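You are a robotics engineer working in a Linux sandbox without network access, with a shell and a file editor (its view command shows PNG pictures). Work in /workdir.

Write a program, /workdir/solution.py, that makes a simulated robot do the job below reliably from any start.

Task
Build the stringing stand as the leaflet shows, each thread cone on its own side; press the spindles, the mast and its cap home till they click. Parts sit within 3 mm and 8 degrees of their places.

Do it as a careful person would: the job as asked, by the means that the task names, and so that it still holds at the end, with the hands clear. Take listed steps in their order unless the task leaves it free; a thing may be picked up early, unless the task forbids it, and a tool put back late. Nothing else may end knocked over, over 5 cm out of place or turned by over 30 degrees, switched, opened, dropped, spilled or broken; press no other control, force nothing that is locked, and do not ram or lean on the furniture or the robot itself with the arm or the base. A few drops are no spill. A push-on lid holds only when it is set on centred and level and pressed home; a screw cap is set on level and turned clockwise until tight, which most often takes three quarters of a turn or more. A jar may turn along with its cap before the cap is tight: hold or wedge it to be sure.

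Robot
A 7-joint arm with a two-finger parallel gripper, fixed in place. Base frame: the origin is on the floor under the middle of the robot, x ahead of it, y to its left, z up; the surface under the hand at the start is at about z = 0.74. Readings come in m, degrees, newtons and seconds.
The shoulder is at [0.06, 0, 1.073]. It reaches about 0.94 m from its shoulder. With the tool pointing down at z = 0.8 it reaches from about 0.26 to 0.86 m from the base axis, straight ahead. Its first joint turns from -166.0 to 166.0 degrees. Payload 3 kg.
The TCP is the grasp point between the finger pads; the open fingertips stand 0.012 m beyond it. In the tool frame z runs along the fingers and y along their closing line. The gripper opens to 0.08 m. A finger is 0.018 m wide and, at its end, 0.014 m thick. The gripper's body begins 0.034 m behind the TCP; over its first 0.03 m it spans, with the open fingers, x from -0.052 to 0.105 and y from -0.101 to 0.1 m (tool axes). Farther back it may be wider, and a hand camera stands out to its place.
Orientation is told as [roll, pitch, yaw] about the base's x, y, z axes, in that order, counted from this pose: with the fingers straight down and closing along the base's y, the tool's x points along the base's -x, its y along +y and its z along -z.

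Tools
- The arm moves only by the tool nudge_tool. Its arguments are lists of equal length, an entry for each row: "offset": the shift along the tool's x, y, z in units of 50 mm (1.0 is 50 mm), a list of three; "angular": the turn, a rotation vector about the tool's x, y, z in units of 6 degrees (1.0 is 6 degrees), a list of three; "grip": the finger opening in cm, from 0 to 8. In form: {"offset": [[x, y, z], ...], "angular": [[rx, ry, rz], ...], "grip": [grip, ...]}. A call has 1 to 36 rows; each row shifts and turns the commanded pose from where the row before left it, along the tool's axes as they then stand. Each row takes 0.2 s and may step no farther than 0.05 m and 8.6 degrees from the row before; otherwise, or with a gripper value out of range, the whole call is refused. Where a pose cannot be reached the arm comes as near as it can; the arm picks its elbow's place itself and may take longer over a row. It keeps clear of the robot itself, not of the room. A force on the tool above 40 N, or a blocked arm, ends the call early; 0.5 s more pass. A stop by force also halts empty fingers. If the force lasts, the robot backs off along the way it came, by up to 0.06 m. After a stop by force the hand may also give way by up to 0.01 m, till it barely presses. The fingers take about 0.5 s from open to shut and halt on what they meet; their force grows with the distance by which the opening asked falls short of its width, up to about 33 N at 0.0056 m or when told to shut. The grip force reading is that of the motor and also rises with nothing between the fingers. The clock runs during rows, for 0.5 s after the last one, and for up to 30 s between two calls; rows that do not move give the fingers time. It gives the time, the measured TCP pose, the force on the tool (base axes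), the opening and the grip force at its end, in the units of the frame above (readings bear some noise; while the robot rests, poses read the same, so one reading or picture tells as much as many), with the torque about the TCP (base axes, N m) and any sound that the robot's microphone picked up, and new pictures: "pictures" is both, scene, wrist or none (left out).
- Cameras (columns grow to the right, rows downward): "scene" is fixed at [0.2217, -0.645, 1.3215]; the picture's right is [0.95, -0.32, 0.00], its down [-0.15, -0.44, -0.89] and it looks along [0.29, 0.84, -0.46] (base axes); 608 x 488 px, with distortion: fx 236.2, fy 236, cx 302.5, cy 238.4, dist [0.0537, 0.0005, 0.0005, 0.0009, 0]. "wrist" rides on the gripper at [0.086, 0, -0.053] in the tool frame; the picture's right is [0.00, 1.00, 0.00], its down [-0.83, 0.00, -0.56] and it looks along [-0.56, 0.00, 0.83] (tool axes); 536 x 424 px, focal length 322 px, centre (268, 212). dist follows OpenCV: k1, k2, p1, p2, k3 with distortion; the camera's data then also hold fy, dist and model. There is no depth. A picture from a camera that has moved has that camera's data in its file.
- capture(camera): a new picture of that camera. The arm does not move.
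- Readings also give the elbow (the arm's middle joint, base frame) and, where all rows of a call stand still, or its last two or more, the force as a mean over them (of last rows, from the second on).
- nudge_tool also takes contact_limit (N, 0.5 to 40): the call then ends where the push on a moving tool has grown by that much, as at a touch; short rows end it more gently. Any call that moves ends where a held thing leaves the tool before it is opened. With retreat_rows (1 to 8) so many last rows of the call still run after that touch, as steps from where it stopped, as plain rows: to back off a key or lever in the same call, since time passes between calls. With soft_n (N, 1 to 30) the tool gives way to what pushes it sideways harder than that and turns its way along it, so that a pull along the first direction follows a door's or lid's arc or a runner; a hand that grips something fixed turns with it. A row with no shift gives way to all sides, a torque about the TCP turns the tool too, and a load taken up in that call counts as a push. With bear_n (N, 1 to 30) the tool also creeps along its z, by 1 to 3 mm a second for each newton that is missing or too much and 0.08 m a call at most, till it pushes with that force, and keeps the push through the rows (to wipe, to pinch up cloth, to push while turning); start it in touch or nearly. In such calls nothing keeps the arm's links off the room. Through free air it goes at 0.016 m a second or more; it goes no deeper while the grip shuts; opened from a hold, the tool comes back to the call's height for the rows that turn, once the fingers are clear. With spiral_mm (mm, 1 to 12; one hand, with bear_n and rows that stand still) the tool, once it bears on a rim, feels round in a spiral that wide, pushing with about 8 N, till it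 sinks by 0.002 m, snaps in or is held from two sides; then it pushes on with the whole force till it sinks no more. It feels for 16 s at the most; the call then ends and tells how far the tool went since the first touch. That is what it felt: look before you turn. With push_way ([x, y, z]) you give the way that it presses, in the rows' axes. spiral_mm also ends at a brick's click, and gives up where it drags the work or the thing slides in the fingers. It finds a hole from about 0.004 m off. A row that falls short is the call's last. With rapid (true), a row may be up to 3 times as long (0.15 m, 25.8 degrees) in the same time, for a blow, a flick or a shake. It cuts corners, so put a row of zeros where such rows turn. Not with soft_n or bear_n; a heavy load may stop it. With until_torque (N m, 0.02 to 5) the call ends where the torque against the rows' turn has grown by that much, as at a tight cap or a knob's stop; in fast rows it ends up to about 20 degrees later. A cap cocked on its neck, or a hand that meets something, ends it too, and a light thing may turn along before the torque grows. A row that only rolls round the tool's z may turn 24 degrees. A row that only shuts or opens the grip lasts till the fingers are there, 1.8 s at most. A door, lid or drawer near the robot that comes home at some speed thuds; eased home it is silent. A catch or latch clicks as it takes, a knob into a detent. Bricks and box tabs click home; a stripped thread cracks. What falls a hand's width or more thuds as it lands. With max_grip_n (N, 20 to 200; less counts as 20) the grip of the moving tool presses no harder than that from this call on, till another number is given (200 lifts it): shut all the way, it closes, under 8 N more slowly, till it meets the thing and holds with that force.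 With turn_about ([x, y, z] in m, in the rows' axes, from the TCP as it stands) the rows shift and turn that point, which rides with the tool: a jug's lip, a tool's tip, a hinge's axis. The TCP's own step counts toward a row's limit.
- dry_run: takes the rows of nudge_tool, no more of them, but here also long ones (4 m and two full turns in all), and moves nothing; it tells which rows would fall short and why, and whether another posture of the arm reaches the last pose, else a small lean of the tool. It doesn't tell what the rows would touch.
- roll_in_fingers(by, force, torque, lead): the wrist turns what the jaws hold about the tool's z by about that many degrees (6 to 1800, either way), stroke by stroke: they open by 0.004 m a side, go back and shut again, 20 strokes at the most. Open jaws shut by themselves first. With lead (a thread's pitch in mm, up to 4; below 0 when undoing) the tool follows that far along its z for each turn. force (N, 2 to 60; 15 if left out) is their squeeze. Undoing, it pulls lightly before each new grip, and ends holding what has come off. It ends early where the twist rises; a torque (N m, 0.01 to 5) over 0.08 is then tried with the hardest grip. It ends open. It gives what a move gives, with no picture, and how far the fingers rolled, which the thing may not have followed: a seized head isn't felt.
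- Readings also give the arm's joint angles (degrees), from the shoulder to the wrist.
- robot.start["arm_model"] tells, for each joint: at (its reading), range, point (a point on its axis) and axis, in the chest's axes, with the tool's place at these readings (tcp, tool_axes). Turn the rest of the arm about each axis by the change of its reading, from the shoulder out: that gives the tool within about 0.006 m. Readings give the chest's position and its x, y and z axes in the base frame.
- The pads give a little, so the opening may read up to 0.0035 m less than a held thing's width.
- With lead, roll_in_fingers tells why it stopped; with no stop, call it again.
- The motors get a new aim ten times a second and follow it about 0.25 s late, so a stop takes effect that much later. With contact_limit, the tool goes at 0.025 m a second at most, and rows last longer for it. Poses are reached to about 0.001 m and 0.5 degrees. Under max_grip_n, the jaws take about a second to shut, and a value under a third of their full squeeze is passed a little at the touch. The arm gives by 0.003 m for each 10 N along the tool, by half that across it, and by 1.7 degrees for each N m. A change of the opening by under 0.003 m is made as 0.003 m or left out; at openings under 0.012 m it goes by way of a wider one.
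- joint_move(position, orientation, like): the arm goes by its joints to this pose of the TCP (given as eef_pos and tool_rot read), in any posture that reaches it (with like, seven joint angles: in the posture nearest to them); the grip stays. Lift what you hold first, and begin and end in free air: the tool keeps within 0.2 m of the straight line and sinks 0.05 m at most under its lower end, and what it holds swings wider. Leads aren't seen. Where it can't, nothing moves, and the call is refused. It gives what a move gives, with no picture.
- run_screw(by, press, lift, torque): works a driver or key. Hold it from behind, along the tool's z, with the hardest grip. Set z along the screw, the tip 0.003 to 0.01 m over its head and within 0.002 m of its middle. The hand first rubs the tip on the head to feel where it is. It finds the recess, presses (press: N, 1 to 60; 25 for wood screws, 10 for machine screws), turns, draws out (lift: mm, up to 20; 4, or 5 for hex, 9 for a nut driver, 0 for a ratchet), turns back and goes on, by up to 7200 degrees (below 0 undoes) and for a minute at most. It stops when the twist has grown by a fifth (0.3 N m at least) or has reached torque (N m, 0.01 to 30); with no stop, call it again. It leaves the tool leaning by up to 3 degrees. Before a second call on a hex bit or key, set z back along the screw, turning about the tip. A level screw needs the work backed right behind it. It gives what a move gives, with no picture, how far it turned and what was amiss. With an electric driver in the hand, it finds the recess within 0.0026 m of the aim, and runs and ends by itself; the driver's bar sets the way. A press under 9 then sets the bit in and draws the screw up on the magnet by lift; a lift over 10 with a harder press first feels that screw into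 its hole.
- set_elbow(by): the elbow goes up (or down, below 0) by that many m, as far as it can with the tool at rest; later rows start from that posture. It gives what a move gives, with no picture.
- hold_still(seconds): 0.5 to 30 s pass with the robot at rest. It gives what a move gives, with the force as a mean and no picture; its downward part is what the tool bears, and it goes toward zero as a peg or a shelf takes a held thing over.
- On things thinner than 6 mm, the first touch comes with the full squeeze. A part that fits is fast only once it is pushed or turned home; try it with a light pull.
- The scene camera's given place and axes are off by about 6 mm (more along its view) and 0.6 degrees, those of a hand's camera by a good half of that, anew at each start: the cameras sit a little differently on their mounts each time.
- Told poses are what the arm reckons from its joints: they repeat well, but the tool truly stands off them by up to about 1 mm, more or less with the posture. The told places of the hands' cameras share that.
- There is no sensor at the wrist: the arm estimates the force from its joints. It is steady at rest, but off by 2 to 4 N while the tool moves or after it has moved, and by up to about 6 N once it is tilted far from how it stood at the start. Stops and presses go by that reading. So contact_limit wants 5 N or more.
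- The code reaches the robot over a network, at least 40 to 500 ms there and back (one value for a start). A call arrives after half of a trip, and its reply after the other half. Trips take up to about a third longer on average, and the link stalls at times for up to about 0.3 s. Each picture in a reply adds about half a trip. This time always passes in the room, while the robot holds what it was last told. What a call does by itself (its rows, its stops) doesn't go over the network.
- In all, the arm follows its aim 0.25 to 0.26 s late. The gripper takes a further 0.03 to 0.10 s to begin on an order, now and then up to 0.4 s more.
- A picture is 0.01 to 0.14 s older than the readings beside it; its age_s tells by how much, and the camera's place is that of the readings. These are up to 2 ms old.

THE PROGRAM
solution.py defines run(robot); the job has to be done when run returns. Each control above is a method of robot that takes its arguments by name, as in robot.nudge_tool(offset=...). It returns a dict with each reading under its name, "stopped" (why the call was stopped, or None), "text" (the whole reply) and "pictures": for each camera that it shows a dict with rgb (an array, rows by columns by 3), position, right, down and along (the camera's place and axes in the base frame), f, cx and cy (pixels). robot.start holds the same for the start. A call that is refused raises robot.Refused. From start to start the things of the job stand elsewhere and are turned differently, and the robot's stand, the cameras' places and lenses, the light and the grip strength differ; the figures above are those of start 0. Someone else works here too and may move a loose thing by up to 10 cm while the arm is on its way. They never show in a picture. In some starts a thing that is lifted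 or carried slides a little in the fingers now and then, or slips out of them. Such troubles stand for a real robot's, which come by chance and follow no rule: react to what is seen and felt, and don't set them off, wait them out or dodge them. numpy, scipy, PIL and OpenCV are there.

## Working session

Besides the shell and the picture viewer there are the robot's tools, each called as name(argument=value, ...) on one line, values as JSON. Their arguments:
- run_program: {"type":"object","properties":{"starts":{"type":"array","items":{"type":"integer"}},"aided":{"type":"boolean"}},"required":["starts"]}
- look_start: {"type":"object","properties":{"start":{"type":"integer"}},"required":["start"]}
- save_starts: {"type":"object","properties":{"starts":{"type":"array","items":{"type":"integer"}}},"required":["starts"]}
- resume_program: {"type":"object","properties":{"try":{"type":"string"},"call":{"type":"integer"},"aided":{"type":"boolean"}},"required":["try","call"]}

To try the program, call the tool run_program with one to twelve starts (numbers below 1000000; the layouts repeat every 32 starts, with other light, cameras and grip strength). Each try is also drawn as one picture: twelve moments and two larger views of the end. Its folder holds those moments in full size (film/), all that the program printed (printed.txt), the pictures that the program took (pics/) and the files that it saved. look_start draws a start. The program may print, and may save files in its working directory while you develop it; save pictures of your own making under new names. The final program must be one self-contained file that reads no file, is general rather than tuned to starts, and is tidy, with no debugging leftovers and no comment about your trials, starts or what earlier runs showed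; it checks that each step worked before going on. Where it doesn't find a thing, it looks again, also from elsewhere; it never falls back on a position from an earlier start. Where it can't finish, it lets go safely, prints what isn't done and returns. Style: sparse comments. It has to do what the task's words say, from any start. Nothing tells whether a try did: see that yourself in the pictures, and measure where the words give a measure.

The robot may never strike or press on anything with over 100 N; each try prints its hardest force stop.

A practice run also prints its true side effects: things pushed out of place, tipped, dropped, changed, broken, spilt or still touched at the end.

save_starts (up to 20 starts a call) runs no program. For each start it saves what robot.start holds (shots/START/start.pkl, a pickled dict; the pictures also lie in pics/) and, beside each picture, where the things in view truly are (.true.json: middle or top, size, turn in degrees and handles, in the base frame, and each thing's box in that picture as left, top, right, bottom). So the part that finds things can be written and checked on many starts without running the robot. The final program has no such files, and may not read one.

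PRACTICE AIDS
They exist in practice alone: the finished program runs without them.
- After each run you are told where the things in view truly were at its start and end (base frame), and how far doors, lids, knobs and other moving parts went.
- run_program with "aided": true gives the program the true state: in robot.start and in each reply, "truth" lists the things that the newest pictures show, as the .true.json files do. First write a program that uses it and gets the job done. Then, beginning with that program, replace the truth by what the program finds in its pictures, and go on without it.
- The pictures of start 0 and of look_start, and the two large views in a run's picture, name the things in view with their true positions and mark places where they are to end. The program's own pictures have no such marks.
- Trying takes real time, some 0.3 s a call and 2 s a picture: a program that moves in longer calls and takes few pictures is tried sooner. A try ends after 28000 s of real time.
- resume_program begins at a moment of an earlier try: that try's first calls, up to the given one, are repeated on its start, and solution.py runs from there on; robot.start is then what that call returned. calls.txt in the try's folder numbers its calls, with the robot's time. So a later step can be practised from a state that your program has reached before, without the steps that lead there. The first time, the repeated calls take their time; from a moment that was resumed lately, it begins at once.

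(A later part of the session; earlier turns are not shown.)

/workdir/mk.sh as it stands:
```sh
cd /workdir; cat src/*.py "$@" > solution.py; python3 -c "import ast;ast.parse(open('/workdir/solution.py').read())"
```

```bash
cd /workdir && cat src/50_bench.py
```

```text
# ---------------------------------------------------------------- what stands where

WANTED = {"leaflet": 1, "base": 1, "lime": 1, "violet": 1, "arm": 1, "seat": 2, "block": 1, "cap": 1, "cup": 1}
LEAST_MERIT = 0.15
IN_BLOCK = [("spindle", frame((-0.055, 0, 0.013))), ("spindle", frame((0, 0, 0.013))), ("mast", frame((0.055, 0, 0.011)))]


class Thing:
    """Its place is told in its carrier's frame, or in the robot's if it lies loose."""

    def __init__(self, kind, place, carrier=None):
        self.kind, self.shape, self.place, self.carrier = kind, SHAPES[kind], place, carrier
        self.gripped = None
        self.fell = self.missed = False
        self.tries = 0

    @property
    def pose(self):
        return self.place if self.carrier is None else self.carrier.frame @ self.place

    frame = pose

    @property
    def middle(self):
        return apply(self.pose, self.shape.middle)


def models(things):
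    return [(thing.shape, thing.pose) for thing in things]


class Bench:
    def __init__(self, arm):
        self.arm = arm
        self.things = []
        self.mount = np.zeros(6)
        self.table = None
        self.ahead = 0.0
        self.walls = []

    def of(self, kind):
        return [thing for thing in self.things if thing.kind == kind]

    def on(self, carrier):
        return [thing for thing in self.things if thing.carrier is carrier]

    def riders(self, thing):
        return [(rider.shape, rider.place) for rider in self.on(thing)]

    def others(self, *but):
        return models(thing for thing in self.things if thing not in but) + self.walls

    def missing(self):
        return [kind for kind, count in WANTED.items() if len(self.of(kind)) < count]

    def look(self):
        picture = self.arm.robot.capture(camera="wrist")["pictures"]["wrist"]
        return View(picture, self.arm.tool, self.arm.opening, self.mount)

    def colour(self, view, kind, T, seen):
        """How well these points of a thing's core match its paint, and how much darker they are than its surround."""
        shape = SHAPES[kind]
        pixels = view.project(apply(T, shape.core[seen]))
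        inner, glare = sample(view.level, pixels), sample(view.glare(self.table), pixels)
        around = np.median(sample(view.level, view.project(surround(view, shape, T))), 0)
        match = max(likeness(inner, table, kind, glare).mean() for table in (self.table, around))
        return match, np.median((around - inner).mean(1))

    def judge(self, view, kind, T, blockers, riders=()):
        """The share of a thing in sight, its merit in this picture, and its pose. Riders are told in its frame."""
        riders = [(shape, T @ place) for shape, place in riders]
        seen = view.sees(apply(T, SHAPES[kind].core), [*blockers, *riders])
        if seen.mean() < 0.3:
            return 0.0, 0.0, T
        support, T = refine(view, kind, T, blockers, riders)
        match, darker = self.colour(view, kind, T, seen)
        # The robot's own stand has the colour of the black parts, but not the table's round it.
        return seen.mean(), support * match * (kind not in ("seat", "cap") or darker > 0.2), T

    def locate(self, views, kind, blockers, centre=None, riders=()):
        """The pose on the table that these pictures agree on best, or None."""
        found = [f for view in views for f in search(view, kind, self.table, blockers, np.eye(4), centre)]
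        found = [(merit, T) for merit, T in sorted(found, key=lambda f: -f[0]) if merit > 0.08 and not any(
            min(s.distance(apply(inverse(U) @ T, SHAPES[kind].core)).min() for s in shape.solids) < 0.003
            for shape, U in blockers)]
        best = (LEAST_MERIT, None)
        for merit, T in found[:6]:
            for T in [T, T @ frame(R=turn("z", 180))] if riders else [T]:
                shares, merits, poses = zip(*[self.judge(view, kind, T, blockers, riders) for view in views])
                weights = np.square(shares)
                agreed = np.sqrt(merit * np.dot(weights, merits) / (weights.sum() + 0.2))
                if agreed > best[0]:
                    best = (agreed, poses[np.argmax(weights * merits)])
        return best[1]

    def take_stock(self, views):
        for kind in self.missing():
            riders = [(SHAPES[rider], place) for rider, place in IN_BLOCK] if kind == "block" else ()
            while kind in self.missing() and (T := self.locate(views, kind, self.others(), riders=riders)) is not None:
                thing = Thing(kind, T)
                self.things += [thing] + [Thing(rider, place, thing) for rider, place in IN_BLOCK if riders]

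    def fence(self):
        """Takes the table's middle from where the things stand, and the room to end a little beyond them."""
        places = np.array([thing.middle for thing in self.things])
        self.ahead = (bearing(places).min() + bearing(places).max()) / 2
        half = np.abs((places - SHOULDER) @ heading(self.ahead + 90)).max() + 0.25
        self.walls = [(WALL, standing(*SHOULDER[:2], self.ahead) @ frame((0, side * half, 0))) for side in (-1, 1)]

    def check(self, view, thing):
        """Brings a loose thing's place up to date. False if it isn't there, None if this picture can't tell."""
        share, merit, T = self.judge(view, thing.kind, thing.pose, self.others(thing, *self.on(thing)), self.riders(thing))
        if share < 0.5:
            return None
        if merit > LEAST_MERIT:
            thing.place = T
        return bool(merit > LEAST_MERIT)

    def find_again(self, view, thing, nearby):
        """Searches a picture for a loose thing, and takes the find unless the known place fits better."""
        others, riders = self.others(thing, *self.on(thing)), self.riders(thing)
        T = self.locate([view], thing.kind, others, thing.middle if nearby else None, riders)
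        if T is not None:
            fits = [self.judge(view, thing.kind, U, others, riders) for U in (T, thing.pose)]
            thing.place = max(fits, key=lambda fit: fit[1])[2]
        return T is not None

    def agreement(self, views, part, T):
        """How well these pictures bear out a part's own outline at this pose, and its merit against other poses."""
        others, found = self.others(part), [(0.55, 0, 0, 0)]
        neighbours = models(thing for thing in self.things
                            if thing is not part and apart(thing.middle, T[:3, 3]) < thing.shape.size + 0.2)
        for view in views:
            core = apply(T, part.shape.core)
            seen = view.sees(core, others) & view.is_free(core)
            points, normals = outline(view, part.shape, T, others)
            pixels = view.project(apply(T, points))
            own = view.is_free(apply(T, points)) & ~runs_along(view, pixels, normals, neighbours)
            if seen.mean() > 0.3 and own.sum() > 10:
                offsets, weights = find_edges(view, pixels[own], normals[own], 1.5)
                met = weights * np.exp(-offsets ** 2)
                found.append((seen.mean(), met.mean(), self.colour(view, part.kind, T, seen)[0], (met - 0.2).sum()))
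        shares, supports, colours, explained = np.transpose(found)
        support, colour = np.average([supports, colours], 1, shares ** 2)
        return support, support * np.sqrt(colour) * explained.sum()

    def sightings(self, views, part, centre, reach, height=0.012):
        """Poses round a spot, of any height and tilt, at which the pictures may show a fallen part."""
        leaflet = self.of("leaflet")[0]
        blockers = self.others(part, *self.of("base"), *self.of("block"))
        # The leaflet's white margin looks like a rod that lies in front of it.
        for view in views:
            view.free &= ~view.covered([(leaflet.shape, leaflet.pose @ frame((0, -0.006, 0)))])
        found = []
        for view, rest in product(views, RESTS[part.kind]):
            for merit, T in search(view, part.kind, self.table, blockers, frame(UP * height) @ rest, centre, reach, 0.12):
                match, T = raise_along_sight(view, views, part.shape, T)
                found.append((match ** 3 * merit, T))
        distinct = []
        for _, T in sorted(found, key=lambda f: -f[0]):
            if all(np.linalg.norm(T[:3, 2:] - U[:3, 2:], axis=0) @ [0.02, 1] > 0.005 for U in distinct):
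                distinct.append(T)
        return distinct[:8]

    def find_fallen(self, views, part, starts, strictly=False):
        """Fits a part from each of these poses and keeps the best that rests on something. False if none is borne out."""
        others, rated = self.others(part), []
        least_support, least_merit, slack = (0.24, 80 * part.shape.size, 0.007) if strictly else (0.18, 0, 0.03)
        for T in (fit_freely(views, part.shape, start, others) for start in starts):
            support, merit = self.agreement(views, part, T)
            afloat = min(apply(T, part.shape.points)[:, 2].min() - TABLE, max(room_around(part.shape, T, others), 0))
            if support > least_support and merit > least_merit:
                rated.append((merit / (1 + (afloat / slack) ** 2), T))
        if rated:
            part.place = max(rated, key=lambda fit: fit[0])[1]
        return bool(rated)

    def tell_ends(self, near, far, part):
        """Settles by near pictures just how a fallen part lies, and which end is which."""
        T, views = part.pose, near + far
        turned = about(part.middle, 180 * heading(azimuth(T[:3, 2]) + 90)) @ T
        height = apply(T, part.shape.points)[:, 2].min() - TABLE
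        starts = [T, raise_along_sight(views[0], views, part.shape, turned)[1]]
        found = self.find_fallen(views, part, starts + self.sightings(near, part, part.middle, 0.03, height), strictly=True)
        off = min((tilt - tilt_of(part.pose) for tilt in TILTS[part.kind]), key=abs)
        if abs(off) < 1.5:
            part.place = about(part.middle, off * heading(azimuth(part.pose[:3, 2]) + 90)) @ part.pose
        return found

    def tell_faces(self, views, part, last):
        """Settles which of the guide arm's faces is which: only its top has wide pale rings round the eyelets."""
        ways = [part.pose, about(part.middle, 180 * part.pose[:3, 0]) @ part.pose]
        down, up = sorted(ways, key=lambda T: T[2, 2])
        ticks, pale = np.linspace(-0.008, 0.008, 17), []
        for view, side in product(views, (-1, 1)):
            points = apply(up, lattice(side * SOCKET_X + ticks, ticks, part.shape.high[2]))
            if up[2, 2] > 0.7 and view.sees(points, self.others(part)).all() and view.is_free(points).all():
                pink = sample(view.level, view.project(points)) @ CHANNELS[0]
                pale.append(np.mean(pink < np.percentile(pink, (10, 90)).mean()))
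        if pale:
            part.place = up if np.median(pale) > 0.36 else down
        else:
            part.place = max(ways, key=lambda T: T[:3, 2] @ last[:3, 2])

    def calibrate(self, views, base):
        """Finds how the camera truly sits on the hand, from the base seen from several sides and then the fingers too."""
        def scene(v, with_pads=False):
            for view in views:
                view.remount(v[3:])
            pads = [pad for view in views for pad in view.pads()] if with_pads else []
            return [(view, SHAPES["base"], base @ standing(*v[:3], 0), []) for view in views] + pads

        spread = [0.01, 0.01, 2] + [0.004] * 6
        v = fit_edges(scene, spread, (12, 9, 6, 4, 2.5, 1.5))[0]
        v, support = fit_edges(lambda v: scene(v, True), spread, (7, 5, 3, 2, 1.5, 1.5), start=v)
        if support > 0.45:
            self.mount = v[3:]
        return support > 0.45

    def fit_base(self, view):
        """The base's pose in a near picture, with its height left a little free, or None if it isn't there."""
        base = self.of("base")[0]
        riders = self.on(base)
        rest = self.others(base, *riders)

        def scene(v):
            T = base.place @ standing(*v)
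            members = [(base.shape, T)] + [(rider.shape, T @ rider.place) for rider in riders]
            return [(view, shape, U, members + rest) for shape, U in members]

        near = [*best_shift(view, base.shape, base.place, models(riders) + rest)[:2] @ base.place[:2, :2], 0, 0]
        fits = [fit_edges(scene, [0.003, 0.003, 1, 0.001], (8, 5, 3, 2, 1.5)),
                fit_edges(scene, [0.006, 0.006, 1, 0.001], (5, 3, 2, 1.5), near)]
        v, support = fits[fits[1][1] > fits[0][1] + 0.03]
        return base.place @ standing(*v) if support > 0.3 else None

    def fit_near(self, view, thing):
        """Where a near picture shows a thing, within some millimetres of its known place."""
        others = self.others(thing)
        starts = [thing.pose, frame(best_shift(view, thing.shape, thing.pose, others)) @ thing.pose]
        return max((refine(view, thing.kind, T, others, slack=0.002) for T in starts), key=lambda fit: fit[0])

    def fit_held(self, view, part):
        """Brings the place of a part in the fingers up to date; it may have slid or swung."""
        support, part.place = fit_in_hand(view, part.shape, part.gripped, 1)
        starts = slid_places(view, part.shape, part.place)
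        better, place = max((fit_in_hand(view, part.shape, start, 3) for start in starts), key=lambda fit: fit[0])
        if better > support + 0.07:
            support, part.place, part.gripped = better, place, place
        return support
```

```bash
cd /workdir && cat src/70_job.py
```

```text
# ---------------------------------------------------------------- the job

CRUISE = 0.135
ATTEMPTS = 8
BY_FEEL = {"step": 0.005, "contact_limit": 8}
# Offsets along and across the camera's line of sight at which a part is tried in turn.
PECKS = 0.0012 * np.array([(0, 0), (0, 0), (1, 0), (-1, 0), (0, 1), (0, -1), (2, 0), (-2, 0),
                           (1, 1), (-1, -1), (1, -1), (-1, 1), (3, 0), (-3, 0)])


def overlook(r, degrees, z=1.15, pitch=15, yaw=0):
    return np.array([*polar(r, degrees, z), degrees + yaw, pitch])


def lookouts(point):
    """Poses from which the camera sees a spot, from three sides."""
    r = np.clip(radius(point), 0.48, 0.68)
    return [overlook(r - 0.06, bearing(point), 1.13)] + [overlook(r, bearing(point), 1.1, 15, yaw) for yaw in (80, -60)]


def close_ups(point, obstacles):
    """Poses as close over a spot as the things leave room for, from up to three sides."""
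    poses = []
    for yaw in (0, 80, -60, 160):
        stack = np.array([overlook(min(radius(point), 0.76), bearing(point), point[2] + up, 15, yaw)
                          for up in (0.13, 0.19, 0.25)])
        poses += list(stack[strain(stack, 0.04, 0.08, obstacles) < 6][:1])
    return poses[:3]


def sweep(middle):
    """Poses from which the camera sees the table; the first three cover most of it."""
    further = ((0.42, 0, 25), (0.42, 30, 25), (0.42, -25, 25), (0.66, -20, 10), (0.66, 20, 10), (0.5, 45, 15))
    return ([overlook(0.48, middle + by) for by in (-27, 27, 0)]
            + [overlook(r, middle + by, 1.12, pitch) for r, by, pitch in further])


class Job:
    def __init__(self, robot):
        self.arm = Arm(robot)
        self.bench = Bench(self.arm)
        self.mounted = {}
        self.faults = {step.name: "not begun" for step in STEPS}
        self.taken_from = None

    @property
    def held(self):
        return next(iter(self.bench.on(self.arm)), None)

    @property
    def base(self):
        return self.bench.of("base")[0]

    # ---- moving and looking

    def travel(self, goal):
        """Goes briskly through free air, and by feel where it is tight or the hand comes down on something."""
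        arm, part = self.arm, self.held
        balls, obstacles = hand_balls(max(arm.opening, arm.grip)), self.bench.others(part)
        if part:
            balls = np.vstack([balls, thing_balls(part.shape, part.place)])
        route = [arm.pose, *plan_route(arm.pose, goal, balls, obstacles, CRUISE)]
        low = goal[2] < 1.04 and apart(route[-2], goal) < 0.04
        if low:
            route.insert(-1, goal + (route[-2] - goal) * 0.05 / max(np.linalg.norm(route[-2][:3] - goal[:3]), 0.05))
        legs = [(margins([a, b], balls, obstacles)[1] < 0.008 or low and b is goal, b) for a, b in zip(route, route[1:])]
        for by_feel, group in groupby(legs, key=lambda leg: leg[0]):
            if not arm.move(*[pose for _, pose in group], **(BY_FEEL if by_feel else {})):
                raise Trouble("the arm was stopped on its way")

    def views_from(self, poses):
        """Yields a picture from each of the poses that the arm can get to."""
        for pose in poses:
            try:
                self.travel(pose)
            except Slipped:
                raise
            except Trouble:
                continue
            yield self.bench.look()

    def survey(self):
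        """Finds the base, gauges the camera on it, and finds the other things."""
        bench, here = self.bench, bearing(self.arm.position)
        scouting = [overlook(0.5, here)] + [overlook(0.5, here, pitch=5, yaw=yaw) for yaw in (65, -65)]
        scouting += [overlook(r, here + by) for r, by in ((0.44, 0), (0.46, 25), (0.46, -25), (0.64, 0))]
        for glimpse in self.views_from(2 * scouting):
            bench.things, bench.table = [], table_colour([glimpse])
            base = bench.locate([glimpse], "base", [])
            if base is None:
                continue
            poses = sweep(bearing(base[:3, 3]))
            views = list(self.views_from(poses[:3]))
            bench.table = table_colour([glimpse, *views])
            base = bench.locate(views, "base", [])
            if base is None:
                continue
            r = np.clip(radius(base[:3, 3]), 0.5, 0.66)
            close = self.views_from(overlook(r + out, bearing(base[:3, 3]), 1.05, pitch, yaw)
                                    for out, pitch, yaw in ((-0.02, 20, 0), (0, 20, 85), (0.04, 12, 165)))
            if not bench.calibrate([views[-1], *close], base):
                continue
            for view in views:
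                view.remount(bench.mount)
            bench.take_stock(views)
            further = self.views_from(poses[3:] + poses[:3])
            while bench.missing() and (view := next(further, None)):
                bench.take_stock([view])
            if bench.missing():
                raise Trouble("not in sight: " + ", ".join(bench.missing()))
            return bench.fence()
        raise Trouble("the base is not in sight")

    def glance(self, view, but):
        """Brings the places of the other loose things up to date."""
        for thing in self.bench.on(None):
            if thing is not but and not thing.fell and self.bench.check(view, thing) is False:
                self.bench.find_again(view, thing, nearby=True)

    def review(self, thing):
        """Looks at a loose thing and its neighbours; if it is gone, looks round about and then all over the table."""
        bench = self.bench
        if self.arm.twisted and not self.held:
            self.travel(overlook(0.5, bench.ahead))
            self.arm.untwist()
        # A part that keeps eluding the hand may have been knocked over.
        upset = thing.fell or thing.tries > 1 and thing.kind in RESTS
        poses = [] if upset else lookouts(thing.middle) + sweep(bench.ahead)
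        for count, view in enumerate(self.views_from(poses)):
            self.glance(view, thing)
            there = bench.check(view, thing)
            if bench.find_again(view, thing, nearby=there or count < (3 if there is None else 1)) or there:
                return
        if thing.kind not in RESTS or not self.retrace(thing):
            raise Lost(f"the {thing.kind} is not to be seen")

    def retrace(self, part):
        """Finds a part that may lie any way up and on other things: first where it was last, then all over the table."""
        bench, last = self.bench, part.pose
        spots = polar(*lattice((0.45, 0.72), bench.ahead + np.array([-33, -11, 11, 33]), TABLE).T)
        guesses = [last] + [self.base.pose @ step.place for step in STEPS if step.kind == part.kind]
        part.fell, self.arm.grip = True, 0.08
        for spot in [part.middle, *sorted(spots, key=lambda spot: apart(spot, part.middle))]:
            far = list(self.views_from(lookouts(spot)))
            for view in far[:1]:
                self.glance(view, part)
            if far and bench.find_fallen(far, part, bench.sightings(far, part, spot, 0.18) + guesses):
                near = list(self.views_from(close_ups(part.middle, bench.others())))
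                if bench.tell_ends(near, far, part):
                    if part.kind == "arm":
                        bench.tell_faces(near, part, last)
                    return True
                part.place = last
        return False

    # ---- taking and putting down

    def take_hold(self, part, grasp):
        arm, bench, before = self.arm, self.bench, part.pose
        part.missed, part.tries = part.fell, part.tries + 1
        rise, opening = rise_over(part.shape, before, grasp), held_by(tool_at(grasp), part.kind, before)[1]
        gap = margins([raised(grasp, rise), grasp], hand_balls(opening), bench.others(part))[1]
        arm.grip = min(opening + np.clip(2 * gap - SPARE, 0, 0.01), 0.08)
        self.travel(raised(grasp, rise))
        support, T = bench.fit_near(bench.look(), part)
        if support < (0.18 if part.fell else 0.25):
            raise Trouble("it is not where it was")
        grasp = carried(grasp, T @ inverse(before))
        arm.move(raised(grasp, rise - 0.012), raised(grasp, 0.002), step=0.005, contact_limit=6)
        if arm.position[2] > grasp[2] + 0.005:
            raise Trouble("the fingers met something")
        arm.shift(grasp[:3] - arm.position)
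        # A thin part that lies flat is taken as low as the fingertips get.
        if part.kind not in WANTED and tilt_of(T) > 45 and not arm.shift(-UP * 0.005, rows=5, contact_limit=5):
            arm.shift(UP * 0.001)
        arm.set_grip(0)
        if abs(arm.opening - GRIPS[part.kind].width) > 0.003:
            raise Trouble("the grip missed")
        self.taken_from = T
        part.gripped = part.place = held_by(arm.tool, part.kind, T)[0]
        part.carrier, part.fell, part.missed, part.tries = arm, False, False, 0
        arm.least_opening = arm.opening - 0.004

    def pick(self, part, grasp):
        """Takes a part and lifts it clear, also off a spindle that it has fallen onto."""
        self.take_hold(part, grasp)
        tops = [apply(host.pose, host.shape.high)[2]
                for host in self.bench.on(self.base) if apart(host.middle, part.middle) < 0.01]
        lift = max([0, *(top - part.pose[2, 3] for top in tops)]) + 0.03
        self.arm.shift(UP * lift, rows=round(lift / 0.0075))

    def release(self, part, place, carrier, back=0.0):
        arm = self.arm
        arm.least_opening = 0.0
        arm.set_grip(GRIPS[part.kind].width + SPARE)
        part.place, part.carrier = place, carrier
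        aside = arm.pose - [*arm.tool[:3, 2] * back, 0, 0]
        arm.move(aside, raised(aside, rise_over(part.shape, part.pose, aside)), step=0.01)

    def put_down(self, part, planned=None):
        """Sets a held part on the table. Unless it is sure to stand as planned, it counts as fallen."""
        def measure():
            # How the long mast lay tells its lean in the fingers better than a picture does.
            if planned is None or part.kind != "mast":
                bench.fit_held(bench.look(), part)

        arm, bench, others = self.arm, self.bench, self.bench.others(part)
        measure()
        for T in chain([] if planned is None else [planned], layings(part, others, self.base, bench.ahead)):
            cost, pose = best_placing(part.kind, part.place, T, 2 * HOVER, others)
            if cost < np.inf:
                self.travel(raised(pose, HOVER))
                measure()
                pose = placing(part.place, T, pose[3])
                arm.move(raised(pose, 0.012), raised(pose, -0.004), step=0.002, contact_limit=5)
                if arm.position[2] > pose[2] + 0.01:
                    raise Awry("it met something over the table")
                self.release(part, T, None, back=0.02)
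                part.fell = bool(T is not planned or tilt_of(T) > 0 or part.kind not in WANTED)
                return
        raise Trouble("no room to put it down")

    def drag(self, part):
        """Draws a part out of a corner, or over from its edge, with the fingertips on it. False if they can't get there."""
        arm, plan = self.arm, drag_plan(part, self.bench.others(part))
        if plan:
            arm.grip, part.fell, part.missed = 0.0, True, False
            self.travel(raised(plan[0], HOVER))
            arm.move(raised(plan[0], -0.015), step=0.003, contact_limit=5)
            # On the bare table the fingertips would only jam.
            if arm.position[2] - tip_reach(arm.tool[None, :3, :3], -UP)[0] > TABLE + 0.003:
                arm.shift(plan[1], rows=10, bear_n=5)
            arm.shift(UP * HOVER, rows=4)
        return bool(plan)

    def relay(self, part):
        """Moves or turns a part so that the hand gets at it well. False if the hand can't take it as things stand."""
        others = self.bench.others(part)
        options = list(grasp_options(part, others, anywhere=True))
        for T in layings(part, others, self.base, self.bench.ahead) if options else ():
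            cost, grasp = best_transfer(part, options, T, 2 * HOVER, others)
            if cost < np.inf:
                self.pick(part, grasp)
                self.put_down(part, T)
                return True
        return False

    def unblock(self, part):
        """Moves away a loose part that keeps the hand from this one. False if that wouldn't help."""
        def within_reach(*gone):
            return any(grasp_options(part, self.bench.others(part, *gone), anywhere=True))

        loose = [other for other in self.bench.on(None) if other.kind in RESTS and other is not part]
        if within_reach() or not within_reach(*loose):
            return False
        loose.sort(key=lambda other: (not within_reach(other), apart(other.middle, part.middle)))
        return any(self.relay(other) for other in loose)

    def slide_base(self, lasting):
        """The base is too heavy for the fingers, so it stays on the table."""
        base = self.base
        self.review(base)
        slide = base_slide(base, self.bench.others(base), lasting)
        if slide is None:
            return False
        self.take_hold(base, slide[0])
        try:
            # A slight upward pull keeps the hand from pressing the base onto the table.
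            self.arm.move(raised(self.arm.pose, 0.003), raised(slide[1], 0.003), step=0.004, contact_limit=28)
        finally:
            self.release(base, standing(*base.pose[:2, 3], yaw_of(base.pose)), None)
        self.review(base)
        return True

    def make_room(self, step):
        """Moves early what has fallen in the growing stand's way, or what the stand would put out of reach."""
        bench, base = self.bench, self.base
        lasting = models(bench.of("leaflet") + bench.of("block")) + bench.walls
        for _ in range(3):
            if bench.on(base) or cup_reaches(base.pose, lasting) or not self.slide_base(lasting):
                break
        for index, later in enumerate(STEPS):
            for part in bench.on(None) if later.name in self.faults and later.kind != step.kind else ():
                stand = lasting + stand_at(base.pose, STEPS[:index])
                if part.kind == later.kind and (part.fell or not any(grasp_options(part, stand))):
                    self.review(part)
                    if not any(grasp_options(part, stand)) or room_around(part.shape, part.pose, stand) < 0.005:
                        self.relay(part)

    def choose(self, step):
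        """The part for a step and the grasp that gets it there, or None for the grasp."""
        target = frame(UP * step.drop) @ self.base.pose @ step.place
        plans = []
        for part in self.bench.of(step.kind):
            if part.carrier is not self.base:
                others = self.bench.others(part)
                options = grasp_options(part, others) if tilt_of(part.pose) < 25 else ()
                cost, grasp = best_transfer(part, options, target, step.entry - step.drop + HOVER, others)
                plans.append((cost, part, grasp))
        return min(plans, key=lambda plan: (not plan[1].fell, plan[0]))[1:]

    def fetch(self, step):
        self.make_room(step)
        for _ in range(7):
            part = self.choose(step)[0]
            self.review(part.carrier or part)
            part, grasp = self.choose(step)
            covered = room_around(part.shape, frame(UP * 0.04) @ part.pose, models(self.bench.of("leaflet"))) < 0
            if (part.missed or covered) and self.drag(part):
                continue
            if grasp is not None:
                self.pick(part, grasp)
                return part
            if not (self.relay(part) or self.unblock(part) or self.drag(part)):
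                break
        raise Trouble("the hand can't get at it")

    # ---- mounting

    def sight(self, part, step):
        """Measures the part in the fingers and its place on the base in one picture. Gives that place."""
        bench, base = self.bench, self.base
        view = bench.look()
        bench.fit_held(view, part)
        T = bench.fit_base(view)
        if T is None:
            raise Trouble("the base is not where it was")
        base.place = standing(*T[:2, 3], yaw_of(T))
        target = base.pose @ step.place
        for host in bench.on(base):
            if host.kind in ("spindle", "mast") and apart(host.place[:3, 3], step.place[:3, 3]) < 0.01:
                support, found = refine(view, host.kind, T @ host.place, bench.others(host), slack=0.001)
                if support > 0.3:
                    target[:2, 3] = found[:2, 3]
        return target

    def steer(self, part, spot, pace=1.0, **options):
        """Shifts the held part's foot to a spot, by that many metres a row at most."""
        way = spot - part.pose[:3, 3]
        return self.arm.shift(way, rows=int(np.linalg.norm(way) / pace) + 1, **options)

    def line_up(self, part, step):
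        """Brings the held part upright just over its place."""
        arm, rise = self.arm, step.entry - step.drop + HOVER
        target = self.base.pose @ step.place
        for _ in range(2):
            cost, pose = best_placing(part.kind, part.place, frame(UP * step.drop) @ target, rise, self.bench.others(part))
            if cost == np.inf:
                raise Awry("it can't be brought there as it is held")
            self.travel(raised(pose, rise))
            target = self.sight(part, step)
            if abs(placing(part.place, target, 0)[4] - pose[4]) < 4:
                break
        yaw = pose[3] + (wrap(aligned_yaw(part.place, target) - pose[3], PERIOD[part.kind]) if part.kind in PERIOD else 0)
        arm.move(raised(placing(part.place, target, yaw), step.entry + 0.01), step=0.005, contact_limit=6)
        self.steer(part, target[:3, 3] + UP * (step.entry + 0.005))

    def insert(self, part, step):
        last = step.drop + 0.0015 * step.clicks
        for peck in PECKS:
            spot = self.sight(part, step)[:3, 3] + turn("z", self.arm.pose[3])[:, :2] @ peck
            height = part.pose[2, 3] - spot[2]
            for _ in range(3):
                if apart(part.pose[:3, 3], spot) > 0.0004:
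                    height = max(height - 0.001, step.entry + 0.002)
                    self.steer(part, spot + UP * height)
            halfway = max(step.entry - 0.006, last)
            if self.steer(part, spot + UP * halfway, 0.0015, contact_limit=5):
                self.steer(part, spot + UP * last, 0.003, contact_limit=6)
            height = part.pose[2, 3] - spot[2]
            if height < last + min((step.entry - last) / 2, 0.006):
                return
            self.arm.shift(UP * max(step.entry + 0.005 - height, 0.005), rows=3)
        raise Awry("it doesn't go in")

    def press(self):
        """Presses the held part down till it clicks, with a fresh grip if it slides in the fingers."""
        arm, top = self.arm, self.arm.position[2]
        for _ in range(3):
            while "snap" not in arm.sounds and arm.force[2] < 33 and arm.position[2] > top - 0.008:
                if not arm.shift(-UP * 0.002, rows=2):
                    break
            arm.shift(UP * 0.0004 * max(arm.force[2], 0))
            if "snap" in arm.sounds:
                return True
            arm.set_grip(arm.opening + 0.006)
            arm.move(np.array([*arm.position[:2], top, *arm.pose[3:]]))
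            arm.set_grip(0)
        return False

    def shows(self, view, part):
        """Whether a picture shows a mounted part at its place; None if it can't tell."""
        others = self.bench.others(part)
        if len(outline(view, part.shape, part.pose, others)[0]) < 25:
            return None
        support, T = refine(view, part.kind, part.pose, others, slack=0.002)
        return bool(support > 0.2 and apart(T[:3, 3], part.pose[:3, 3]) < 0.005)

    def mount(self, step):
        bench = self.bench
        if self.held:
            self.review(self.base)
        part = self.held or self.fetch(step)
        self.line_up(part, step)
        self.arm.sounds = ""
        self.insert(part, step)
        clicked = not step.clicks or self.press()
        self.release(part, step.place, self.base)
        if not any(self.shows(view, part) for view in chain([bench.look()], self.views_from(lookouts(part.middle)))):
            part.place, part.carrier, part.fell = standing(*part.pose[:2, 3]), None, True
            raise Trouble("it is not at its place")
        self.mounted[step.name] = part
        self.faults.pop(step.name)
        if not clicked:
            self.faults[step.name] = "no click was heard"

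    def recover(self, trouble, step):
        """Gets the hand clear after a trouble; a part that is still held well may stay in it."""
        arm, part = self.arm, self.held
        last = part and part.pose
        if not part and arm.grip == 0:
            arm.set_grip(arm.opening + 0.015)
        arm.move(raised(arm.pose, np.clip(TABLE + 0.3 - arm.pose[2], 0.002, 0.05)), step=0.01)
        if part and arm.opening < 0.004:
            near = apart(self.taken_from[:3, 3], last[:3, 3]) < 0.02
            part.place = self.taken_from if near else standing(*apply(last, part.shape.middle)[:2], yaw_of(last))
            part.carrier, part.fell = None, True
        elif part:
            arm.least_opening = arm.opening - 0.004
            if isinstance(trouble, Awry if part.kind == "mast" else (Slipped, Awry)) or part.kind != step.kind:
                self.put_down(part)
            else:
                self.bench.fit_held(self.bench.look(), part)

    def carry_out(self, step):
        trouble = None
        for _ in range(ATTEMPTS):
            try:
                if trouble:
                    print(f"Trying again: {step.name} ({trouble})")
                    self.recover(trouble, step)
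                return self.mount(step)
            except Trouble as new:
                trouble = new
                self.faults[step.name] = str(trouble)
                if isinstance(trouble, Lost):
                    break
        raise trouble

    def inspect(self):
        """Looks the stand over from several sides till each part that the cones don't cover has been seen."""
        unseen = {name: part for name, part in self.mounted.items() if part.kind not in ("spindle", "seat")}
        r, degrees = np.clip(radius(self.base.middle), 0.52, 0.68), bearing(self.base.middle)
        for view in self.views_from(lookouts(self.base.middle) + [overlook(r, degrees, 1.1, 0, yaw) for yaw in (0, 160)]):
            self.bench.check(view, self.base)
            unseen = {name: part for name, part in unseen.items() if not self.shows(view, part)}
            if not unseen:
                break
        self.faults.update({name: "not seen at its place in the end" for name in unseen})

    def stand_back(self):
        """Puts down whatever is still held and takes the hand up."""
        arm = self.arm
        arm.least_opening = 0.0
        if self.held:
            try:
                self.put_down(self.held)
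            except Trouble:
                arm.move(raised(arm.pose, TABLE + 0.015 - arm.pose[2]), step=0.005, contact_limit=6)
                arm.set_grip(arm.opening + 0.015)
        if arm.pose[2] < 1.05:
            arm.move(raised(arm.pose, 1.05 - arm.pose[2]), step=0.02, contact_limit=10)


def run(robot):
    job = Job(robot)
    try:
        job.survey()
        for step in STEPS:
            job.carry_out(step)
        job.inspect()
    except (Trouble, robot.Refused) as trouble:
        print("Stopped:", trouble)
        job.stand_back()
    for name, fault in job.faults.items():
        print(f"Not done: {name} ({fault})")
    if not job.faults:
        print("The stand is built.")
```

```bash
cd /workdir && sh mk.sh && python3 -m py_compile solution.py && wc -l solution.py && cp solution.py tmp/solution_053.py && cp -r src tmp/src_053 && diff solution.py tmp/solution_051.py
```

```text
1904 solution.py
482,484c482
<     # Even bleached, the guide arm has a pink tinge, which the straight border of a sunlit patch lacks.
<     tinge = np.where(level @ [0.5, -1, 0.5] > 0.06, 1, 0.4) if kind == "arm" else 1
<     return np.where(glare, tinge * np.max(matches, 0), matches[0]).astype(np.float32)
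---
>     return np.where(glare, np.max(matches, 0), matches[0]).astype(np.float32)
1548c1546
<             if bench.find_again(view, thing, nearby=there or count < (3 if there is None else 1)) or there:
---
>             if bench.find_again(view, thing, nearby=there or count == 0) or there:
1646,1648c1644
<             # On the bare table the fingertips would only jam.
<             if arm.position[2] - tip_reach(arm.tool[None, :3, :3], -UP)[0] > TABLE + 0.003:
<                 arm.shift(plan[1], rows=10, bear_n=5)
---
>             arm.shift(plan[1], rows=10, bear_n=5)
```

run_program(starts=[198,203,204,205,206,207,208,209,210,211,212,213])

```text
start 198: the program ran to its end; ended at 1095 s after 382 calls; force stops 0; side effects: none; picture: runs/053_start198/film.png
truly, at the start (base frame, m): stringing stand base middle [0.533, 0.406, 0.753], turned -49.0 degrees; cone seat middle [0.425, 0.724, 0.751], turned 169.0 degrees; lime thread cone middle [0.244, 0.604, 0.798], turned 154.0 degrees; cone seat middle [0.384, 0.629, 0.751], turned -28.0 degrees; violet thread cone middle [0.627, 0.5, 0.798], turned -1.0 degrees; thread guide arm middle [0.787, 0.41, 0.746], turned -31.0 degrees; small bead cup middle [0.361, 0.265, 0.753], turned 49.0 degrees; cone spindle middle [0.744, 0.289, 0.803], turned -47.0 degrees; cone spindle middle [0.781, 0.249, 0.803], turned -47.0 degrees; square mast middle [0.818, 0.208, 0.85], turned -47.0 degrees; mast cap middle [0.524, 0.244, 0.75], turned -26.0 degrees
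truly, at the end (base frame, m): stringing stand base middle [0.533, 0.406, 0.753], turned -49.0 degrees; lime thread cone middle [0.502, 0.472, 0.835], turned 128.0 degrees; violet thread cone middle [0.594, 0.367, 0.835], turned -74.0 degrees; thread guide arm middle [0.548, 0.419, 0.932], turned -49.0 degrees; small bead cup middle [0.507, 0.383, 0.761], turned -41.0 degrees; square mast middle [0.548, 0.419, 0.849], turned -139.0 degrees; mast cap middle [0.548, 0.419, 0.948], turned 77.0 degrees
The stand is built.

start 203: the program ran to its end; ended at 597 s after 288 calls; force stops 0; side effects: none; picture: runs/053_start203/film.png
truly, at the start (base frame, m): stringing stand base middle [0.455, -0.127, 0.753], turned 169.0 degrees; cone seat middle [0.615, 0.058, 0.751], turned -63.0 degrees; lime thread cone middle [0.597, 0.195, 0.798], turned 86.0 degrees; cone seat middle [0.459, 0.042, 0.751], turned 167.0 degrees; violet thread cone middle [0.545, 0.33, 0.798], turned 36.0 degrees; thread guide arm middle [0.629, -0.357, 0.746], turned -87.0 degrees; small bead cup middle [0.46, 0.177, 0.753], turned 114.0 degrees; cone spindle middle [0.51, -0.264, 0.803], turned -86.0 degrees; cone spindle middle [0.514, -0.319, 0.803], turned -86.0 degrees; square mast middle [0.517, -0.373, 0.85], turned -86.0 degrees; mast cap middle [0.729, -0.05, 0.75], turned -46.0 degrees; spindle block middle [0.514, -0.319, 0.754], turned -86.0 degrees
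truly, at the end (base frame, m): stringing stand base middle [0.455, -0.127, 0.753], turned 169.0 degrees; cone seat middle [0.52, -0.161, 0.777], turned -46.0 degrees; lime thread cone middle [0.519, -0.161, 0.835], turned 23.0 degrees; cone seat middle [0.383, -0.133, 0.777], turned 122.0 degrees; violet thread cone middle [0.384, -0.133, 0.835], turned -18.0 degrees; thread guide arm middle [0.451, -0.147, 0.932], turned -11.0 degrees; small bead cup middle [0.463, -0.093, 0.761], turned 149.0 degrees; square mast middle [0.451, -0.147, 0.849], turned -101.0 degrees; mast cap middle [0.451, -0.147, 0.948], turned -62.0 degrees; spindle block middle [0.514, -0.319, 0.754], turned -86.0 degrees
Trying again: seat for the violet cone (it is not where it was)
Trying again: violet cone (it slipped in the fingers)
The stand is built.

start 204: the program ran to its end; ended at 573 s after 272 calls; force stops 0; side effects: none; picture: runs/053_start204/film.png
truly, at the start (base frame, m): stringing stand base middle [0.451, 0.238, 0.753], turned -140.0 degrees; cone seat middle [0.218, 0.482, 0.751], turned 145.0 degrees; lime thread cone middle [0.405, 0.459, 0.798], turned -69.0 degrees; cone seat middle [0.287, 0.584, 0.751], turned -118.0 degrees; violet thread cone middle [0.543, 0.535, 0.798], turned -124.0 degrees; thread guide arm middle [0.671, 0.192, 0.746], turned 165.0 degrees; small bead cup middle [0.389, 0.607, 0.753], turned -9.0 degrees; cone spindle middle [0.728, 0.297, 0.803], turned -13.0 degrees; cone spindle middle [0.782, 0.284, 0.803], turned -13.0 degrees; square mast middle [0.836, 0.272, 0.85], turned -13.0 degrees; mast cap middle [0.333, 0.401, 0.75], turned 146.0 degrees
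truly, at the end (base frame, m): stringing stand base middle [0.451, 0.238, 0.753], turned -140.0 degrees; lime thread cone middle [0.517, 0.267, 0.835], turned -92.0 degrees; violet thread cone middle [0.409, 0.178, 0.835], turned 179.0 degrees; thread guide arm middle [0.463, 0.223, 0.932], turned -141.0 degrees; small bead cup middle [0.429, 0.265, 0.761], turned -17.0 degrees; square mast middle [0.464, 0.223, 0.849], turned -141.0 degrees; mast cap middle [0.464, 0.223, 0.948], turned 114.0 degrees
The stand is built.

start 205: the program ran to its end; ended at 561 s after 249 calls; force stops 0; side effects: none; picture: runs/053_start205/film.png
truly, at the start (base frame, m): stringing stand base middle [0.618, -0.029, 0.753], turned -157.0 degrees; cone seat middle [0.396, 0.015, 0.751], turned -161.0 degrees; lime thread cone middle [0.709, 0.154, 0.798], turned -68.0 degrees; cone seat middle [0.624, 0.269, 0.751], turned -55.0 degrees; violet thread cone middle [0.744, 0.365, 0.798], turned 77.0 degrees; thread guide arm middle [0.612, -0.257, 0.746], turned -86.0 degrees; small bead cup middle [0.467, 0.343, 0.753], turned -162.0 degrees; cone spindle middle [0.758, -0.194, 0.803], turned -95.0 degrees; cone spindle middle [0.754, -0.249, 0.803], turned -95.0 degrees; square mast middle [0.749, -0.304, 0.85], turned -95.0 degrees; mast cap middle [0.422, -0.177, 0.75], turned 7.0 degrees
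truly, at the end (base frame, m): stringing stand base middle [0.618, -0.029, 0.753], turned -157.0 degrees; lime thread cone middle [0.692, -0.02, 0.835], turned -83.0 degrees; cone seat middle [0.691, -0.02, 0.777], turned -94.0 degrees; violet thread cone middle [0.562, -0.074, 0.835], turned -43.0 degrees; thread guide arm middle [0.626, -0.048, 0.932], turned 23.0 degrees; small bead cup middle [0.604, 0.003, 0.761], turned 8.0 degrees; square mast middle [0.626, -0.047, 0.849], turned -157.0 degrees; mast cap middle [0.626, -0.047, 0.948], turned 41.0 degrees
The stand is built.

start 206: the program ran to its end; ended at 680 s after 277 calls; force stops 0; side effects: none; picture: runs/053_start206/film.png
truly, at the start (base frame, m): stringing stand base middle [0.275, -0.398, 0.753], turned 61.0 degrees; cone seat middle [0.467, -0.199, 0.751], turned 68.0 degrees; lime thread cone middle [0.632, -0.445, 0.799], turned -131.0 degrees; cone seat middle [0.552, -0.301, 0.751], turned 57.0 degrees; violet thread cone middle [0.464, -0.584, 0.798], turned -83.0 degrees; thread guide arm middle [0.538, -0.495, 0.746], turned 119.0 degrees; small bead cup middle [0.742, -0.282, 0.753], turned -13.0 degrees; cone spindle middle [0.313, -0.685, 0.803], turned -147.0 degrees; cone spindle middle [0.267, -0.714, 0.803], turned -147.0 degrees; square mast middle [0.22, -0.744, 0.85], turned -147.0 degrees; mast cap middle [0.38, -0.554, 0.75], turned 141.0 degrees
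truly, at the end (base frame, m): stringing stand base middle [0.275, -0.398, 0.753], turned 61.0 degrees; lime thread cone middle [0.223, -0.45, 0.835], turned 161.0 degrees; violet thread cone middle [0.291, -0.328, 0.835], turned -136.0 degrees; thread guide arm middle [0.257, -0.388, 0.932], turned 61.0 degrees; small bead cup middle [0.305, -0.415, 0.761], turned -111.0 degrees; square mast middle [0.257, -0.389, 0.849], turned 151.0 degrees; mast cap middle [0.257, -0.389, 0.948], turned 76.0 degrees
Trying again: guide arm (it slipped in the fingers)
Trying again: mast cap (it is not where it was)
The stand is built.

start 207: the program ran to its end; ended at 540 s after 266 calls; force stops 0; side effects: none; picture: runs/053_start207/film.png
truly, at the start (base frame, m): stringing stand base middle [0.614, 0.005, 0.753], turned -84.0 degrees; cone seat middle [0.737, -0.149, 0.751], turned 3.0 degrees; lime thread cone middle [0.717, 0.374, 0.798], turned 5.0 degrees; cone seat middle [0.573, 0.324, 0.751], turned -131.0 degrees; violet thread cone middle [0.441, -0.018, 0.798], turned 160.0 degrees; thread guide arm middle [0.575, -0.289, 0.746], turned -78.0 degrees; small bead cup middle [0.435, 0.134, 0.753], turned -136.0 degrees; cone spindle middle [0.667, -0.25, 0.803], turned -89.0 degrees; cone spindle middle [0.669, -0.305, 0.803], turned -89.0 degrees; square mast middle [0.67, -0.36, 0.85], turned -89.0 degrees; mast cap middle [0.75, -0.259, 0.75], turned -137.0 degrees; spindle block middle [0.669, -0.305, 0.754], turned -89.0 degrees
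truly, at the end (base frame, m): stringing stand base middle [0.614, 0.005, 0.753], turned -84.0 degrees; cone seat middle [0.642, -0.062, 0.777], turned -9.0 degrees; lime thread cone middle [0.628, 0.078, 0.835], turned -83.0 degrees; cone seat middle [0.627, 0.077, 0.777], turned -150.0 degrees; violet thread cone middle [0.641, -0.062, 0.835], turned 126.0 degrees; thread guide arm middle [0.634, 0.007, 0.932], turned 96.0 degrees; small bead cup middle [0.579, 0.001, 0.761], turned 114.0 degrees; square mast middle [0.634, 0.007, 0.849], turned -84.0 degrees; mast cap middle [0.634, 0.007, 0.948], turned -56.0 degrees
The stand is built.

start 208: the program ran to its end; ended at 525 s after 259 calls; force stops 0; side effects: none; picture: runs/053_start208/film.png
truly, at the start (base frame, m): stringing stand base middle [0.536, -0.103, 0.753], turned -44.0 degrees; cone seat middle [0.491, 0.314, 0.751], turned -23.0 degrees; lime thread cone middle [0.737, 0.224, 0.798], turned -90.0 degrees; cone seat middle [0.712, 0.117, 0.751], turned -110.0 degrees; violet thread cone middle [0.612, 0.192, 0.798], turned 72.0 degrees; thread guide arm middle [0.512, -0.366, 0.746], turned 160.0 degrees; small bead cup middle [0.733, 0.339, 0.753], turned -118.0 degrees; cone spindle middle [0.715, -0.288, 0.803], turned -69.0 degrees; cone spindle middle [0.734, -0.34, 0.803], turned -69.0 degrees; square mast middle [0.754, -0.391, 0.85], turned -69.0 degrees; mast cap middle [0.702, 0.007, 0.75], turned 6.0 degrees; spindle block middle [0.734, -0.34, 0.754], turned -69.0 degrees
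truly, at the end (base frame, m): stringing stand base middle [0.536, -0.103, 0.753], turned -44.0 degrees; cone seat middle [0.5, -0.04, 0.777], turned -70.0 degrees; lime thread cone middle [0.501, -0.041, 0.835], turned -126.0 degrees; cone seat middle [0.6, -0.138, 0.777], turned -63.0 degrees; violet thread cone middle [0.602, -0.138, 0.835], turned 39.0 degrees; thread guide arm middle [0.55, -0.089, 0.932], turned 135.0 degrees; small bead cup middle [0.511, -0.129, 0.761], turned -166.0 degrees; square mast middle [0.55, -0.089, 0.849], turned 136.0 degrees; mast cap middle [0.55, -0.089, 0.948], turned -52.0 degrees
The stand is built.

start 209: the program ran to its end; ended at 498 s after 244 calls; force stops 0; side effects: none; picture: runs/053_start209/film.png
truly, at the start (base frame, m): stringing stand base middle [0.62, -0.1, 0.753], turned -90.0 degrees; cone seat middle [0.572, 0.304, 0.751], turned 99.0 degrees; lime thread cone middle [0.481, -0.012, 0.798], turned -14.0 degrees; cone seat middle [0.741, 0.08, 0.751], turned -38.0 degrees; violet thread cone middle [0.768, -0.126, 0.798], turned 144.0 degrees; thread guide arm middle [0.439, -0.386, 0.746], turned -80.0 degrees; small bead cup middle [0.662, 0.403, 0.753], turned -138.0 degrees; cone spindle middle [0.67, -0.283, 0.803], turned -112.0 degrees; cone spindle middle [0.649, -0.334, 0.803], turned -112.0 degrees; square mast middle [0.629, -0.385, 0.85], turned -112.0 degrees; mast cap middle [0.742, -0.205, 0.75], turned 4.0 degrees
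truly, at the end (base frame, m): stringing stand base middle [0.62, -0.1, 0.753], turned -90.0 degrees; cone seat middle [0.64, -0.03, 0.777], turned 66.0 degrees; lime thread cone middle [0.64, -0.03, 0.835], turned -16.0 degrees; cone seat middle [0.64, -0.17, 0.777], turned -80.0 degrees; violet thread cone middle [0.64, -0.169, 0.835], turned 84.0 degrees; thread guide arm middle [0.64, -0.1, 0.932], turned 90.0 degrees; small bead cup middle [0.585, -0.1, 0.761], turned 124.0 degrees; square mast middle [0.64, -0.1, 0.849], turned -90.0 degrees; mast cap middle [0.64, -0.1, 0.948], turned 65.0 degrees
The stand is built.

start 210: the program ran to its end; ended at 567 s after 254 calls; force stops 0; side effects: none; picture: runs/053_start210/film.png
truly, at the start (base frame, m): stringing stand base middle [0.529, 0.348, 0.753], turned -129.0 degrees; cone seat middle [0.527, 0.642, 0.751], turned -155.0 degrees; lime thread cone middle [0.347, 0.609, 0.798], turned -130.0 degrees; cone seat middle [0.35, 0.793, 0.751], turned 148.0 degrees; violet thread cone middle [0.457, 0.547, 0.798], turned 59.0 degrees; thread guide arm middle [0.704, 0.177, 0.746], turned -76.0 degrees; small bead cup middle [0.208, 0.632, 0.753], turned -48.0 degrees; cone spindle middle [0.778, 0.346, 0.803], turned -62.0 degrees; cone spindle middle [0.803, 0.297, 0.803], turned -62.0 degrees; square mast middle [0.829, 0.248, 0.85], turned -62.0 degrees; mast cap middle [0.39, 0.366, 0.75], turned -147.0 degrees
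truly, at the end (base frame, m): stringing stand base middle [0.529, 0.348, 0.753], turned -129.0 degrees; lime thread cone middle [0.588, 0.39, 0.835], turned -170.0 degrees; violet thread cone middle [0.502, 0.282, 0.835], turned 38.0 degrees; thread guide arm middle [0.545, 0.336, 0.932], turned -129.0 degrees; small bead cup middle [0.502, 0.37, 0.761], turned -49.0 degrees; square mast middle [0.545, 0.335, 0.849], turned 142.0 degrees; mast cap middle [0.545, 0.335, 0.948], turned 164.0 degrees
The stand is built.

start 211: the program ran to its end; ended at 505 s after 273 calls; force stops 0; side effects: none; picture: runs/053_start211/film.png
truly, at the start (base frame, m): stringing stand base middle [0.534, 0.289, 0.753], turned 46.0 degrees; cone seat middle [0.296, 0.687, 0.751], turned -16.0 degrees; lime thread cone middle [0.426, 0.383, 0.798], turned -9.0 degrees; cone seat middle [0.477, 0.541, 0.751], turned 56.0 degrees; violet thread cone middle [0.659, 0.471, 0.798], turned 110.0 degrees; thread guide arm middle [0.665, 0.03, 0.746], turned 94.0 degrees; small bead cup middle [0.534, 0.449, 0.753], turned 49.0 degrees; cone spindle middle [0.696, 0.255, 0.803], turned -46.0 degrees; cone spindle middle [0.734, 0.216, 0.803], turned -46.0 degrees; square mast middle [0.772, 0.176, 0.85], turned -46.0 degrees; mast cap middle [0.799, 0.3, 0.75], turned -22.0 degrees
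truly, at the end (base frame, m): stringing stand base middle [0.534, 0.289, 0.753], turned 46.0 degrees; lime thread cone middle [0.471, 0.252, 0.835], turned -11.0 degrees; cone seat middle [0.471, 0.253, 0.777], turned 35.0 degrees; violet thread cone middle [0.567, 0.354, 0.835], turned 29.0 degrees; thread guide arm middle [0.52, 0.303, 0.932], turned 46.0 degrees; small bead cup middle [0.559, 0.265, 0.761], turned -110.0 degrees; square mast middle [0.52, 0.303, 0.849], turned -43.0 degrees; mast cap middle [0.52, 0.303, 0.948], turned -179.0 degrees; spindle block middle [0.734, 0.216, 0.754], turned -46.0 degrees
The stand is built.

start 212: the program ran to its end; ended at 588 s after 264 calls; force stops 0; side effects: none; picture: runs/053_start212/film.png
truly, at the start (base frame, m): stringing stand base middle [0.396, 0.331, 0.753], turned -35.0 degrees; cone seat middle [0.535, 0.583, 0.751], turned 76.0 degrees; lime thread cone middle [0.408, 0.649, 0.798], turned -125.0 degrees; cone seat middle [0.389, 0.811, 0.751], turned 110.0 degrees; violet thread cone middle [0.629, 0.499, 0.798], turned -156.0 degrees; thread guide arm middle [0.68, 0.26, 0.746], turned -58.0 degrees; small bead cup middle [0.259, 0.503, 0.753], turned 164.0 degrees; cone spindle middle [0.669, 0.409, 0.803], turned -35.0 degrees; cone spindle middle [0.714, 0.377, 0.803], turned -35.0 degrees; square mast middle [0.759, 0.345, 0.85], turned -35.0 degrees; mast cap middle [0.797, 0.193, 0.75], turned -15.0 degrees; spindle block middle [0.714, 0.377, 0.754], turned -35.0 degrees
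truly, at the end (base frame, m): stringing stand base middle [0.396, 0.331, 0.753], turned -35.0 degrees; lime thread cone middle [0.352, 0.389, 0.835], turned 179.0 degrees; violet thread cone middle [0.466, 0.308, 0.835], turned 104.0 degrees; thread guide arm middle [0.408, 0.348, 0.932], turned 145.0 degrees; small bead cup middle [0.376, 0.302, 0.761], turned -16.0 degrees; square mast middle [0.408, 0.347, 0.849], turned -126.0 degrees; mast cap middle [0.408, 0.347, 0.948], turned 9.0 degrees
Trying again: seat for the lime cone (it is not where it was)
The stand is built.

start 213: the program ran to its end; ended at 488 s after 258 calls; force stops 0; side effects: none; picture: runs/053_start213/film.png
truly, at the start (base frame, m): stringing stand base middle [0.352, -0.43, 0.753], turned -140.0 degrees; cone seat middle [0.536, -0.372, 0.751], turned -39.0 degrees; lime thread cone middle [0.309, -0.149, 0.798], turned 19.0 degrees; cone seat middle [0.649, -0.2, 0.751], turned 106.0 degrees; violet thread cone middle [0.482, -0.485, 0.798], turned -113.0 degrees; thread guide arm middle [0.12, -0.555, 0.746], turned 48.0 degrees; small bead cup middle [0.561, -0.127, 0.753], turned -81.0 degrees; cone spindle middle [0.295, -0.643, 0.803], turned -158.0 degrees; cone spindle middle [0.244, -0.663, 0.803], turned -158.0 degrees; square mast middle [0.193, -0.683, 0.85], turned -158.0 degrees; mast cap middle [0.22, -0.354, 0.75], turned -46.0 degrees; stringing stand leaflet middle [0.603, -0.611, 0.873], turned -135.0 degrees
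truly, at the end (base frame, m): stringing stand base middle [0.353, -0.43, 0.753], turned -140.0 degrees; cone seat middle [0.312, -0.491, 0.777], turned -112.0 degrees; lime thread cone middle [0.418, -0.399, 0.835], turned 13.0 degrees; violet thread cone middle [0.313, -0.492, 0.835], turned 179.0 degrees; thread guide arm middle [0.365, -0.445, 0.932], turned -140.0 degrees; small bead cup middle [0.33, -0.404, 0.761], turned 159.0 degrees; square mast middle [0.365, -0.446, 0.849], turned -139.0 degrees; mast cap middle [0.365, -0.446, 0.948], turned 49.0 degrees
The stand is built.
```

```bash
cd /workdir && ls runs/053_start198 && cat runs/053_start198/printed.txt && awk '{print $1,$2,$3,$4,$5}' runs/053_start198/calls.txt | cut -c1-70 | head -150 | column -c 200 | head -80
```

```text
calls.txt
film
film.png
pics
printed.txt
solution.py
The stand is built.bash: column: command not found
```

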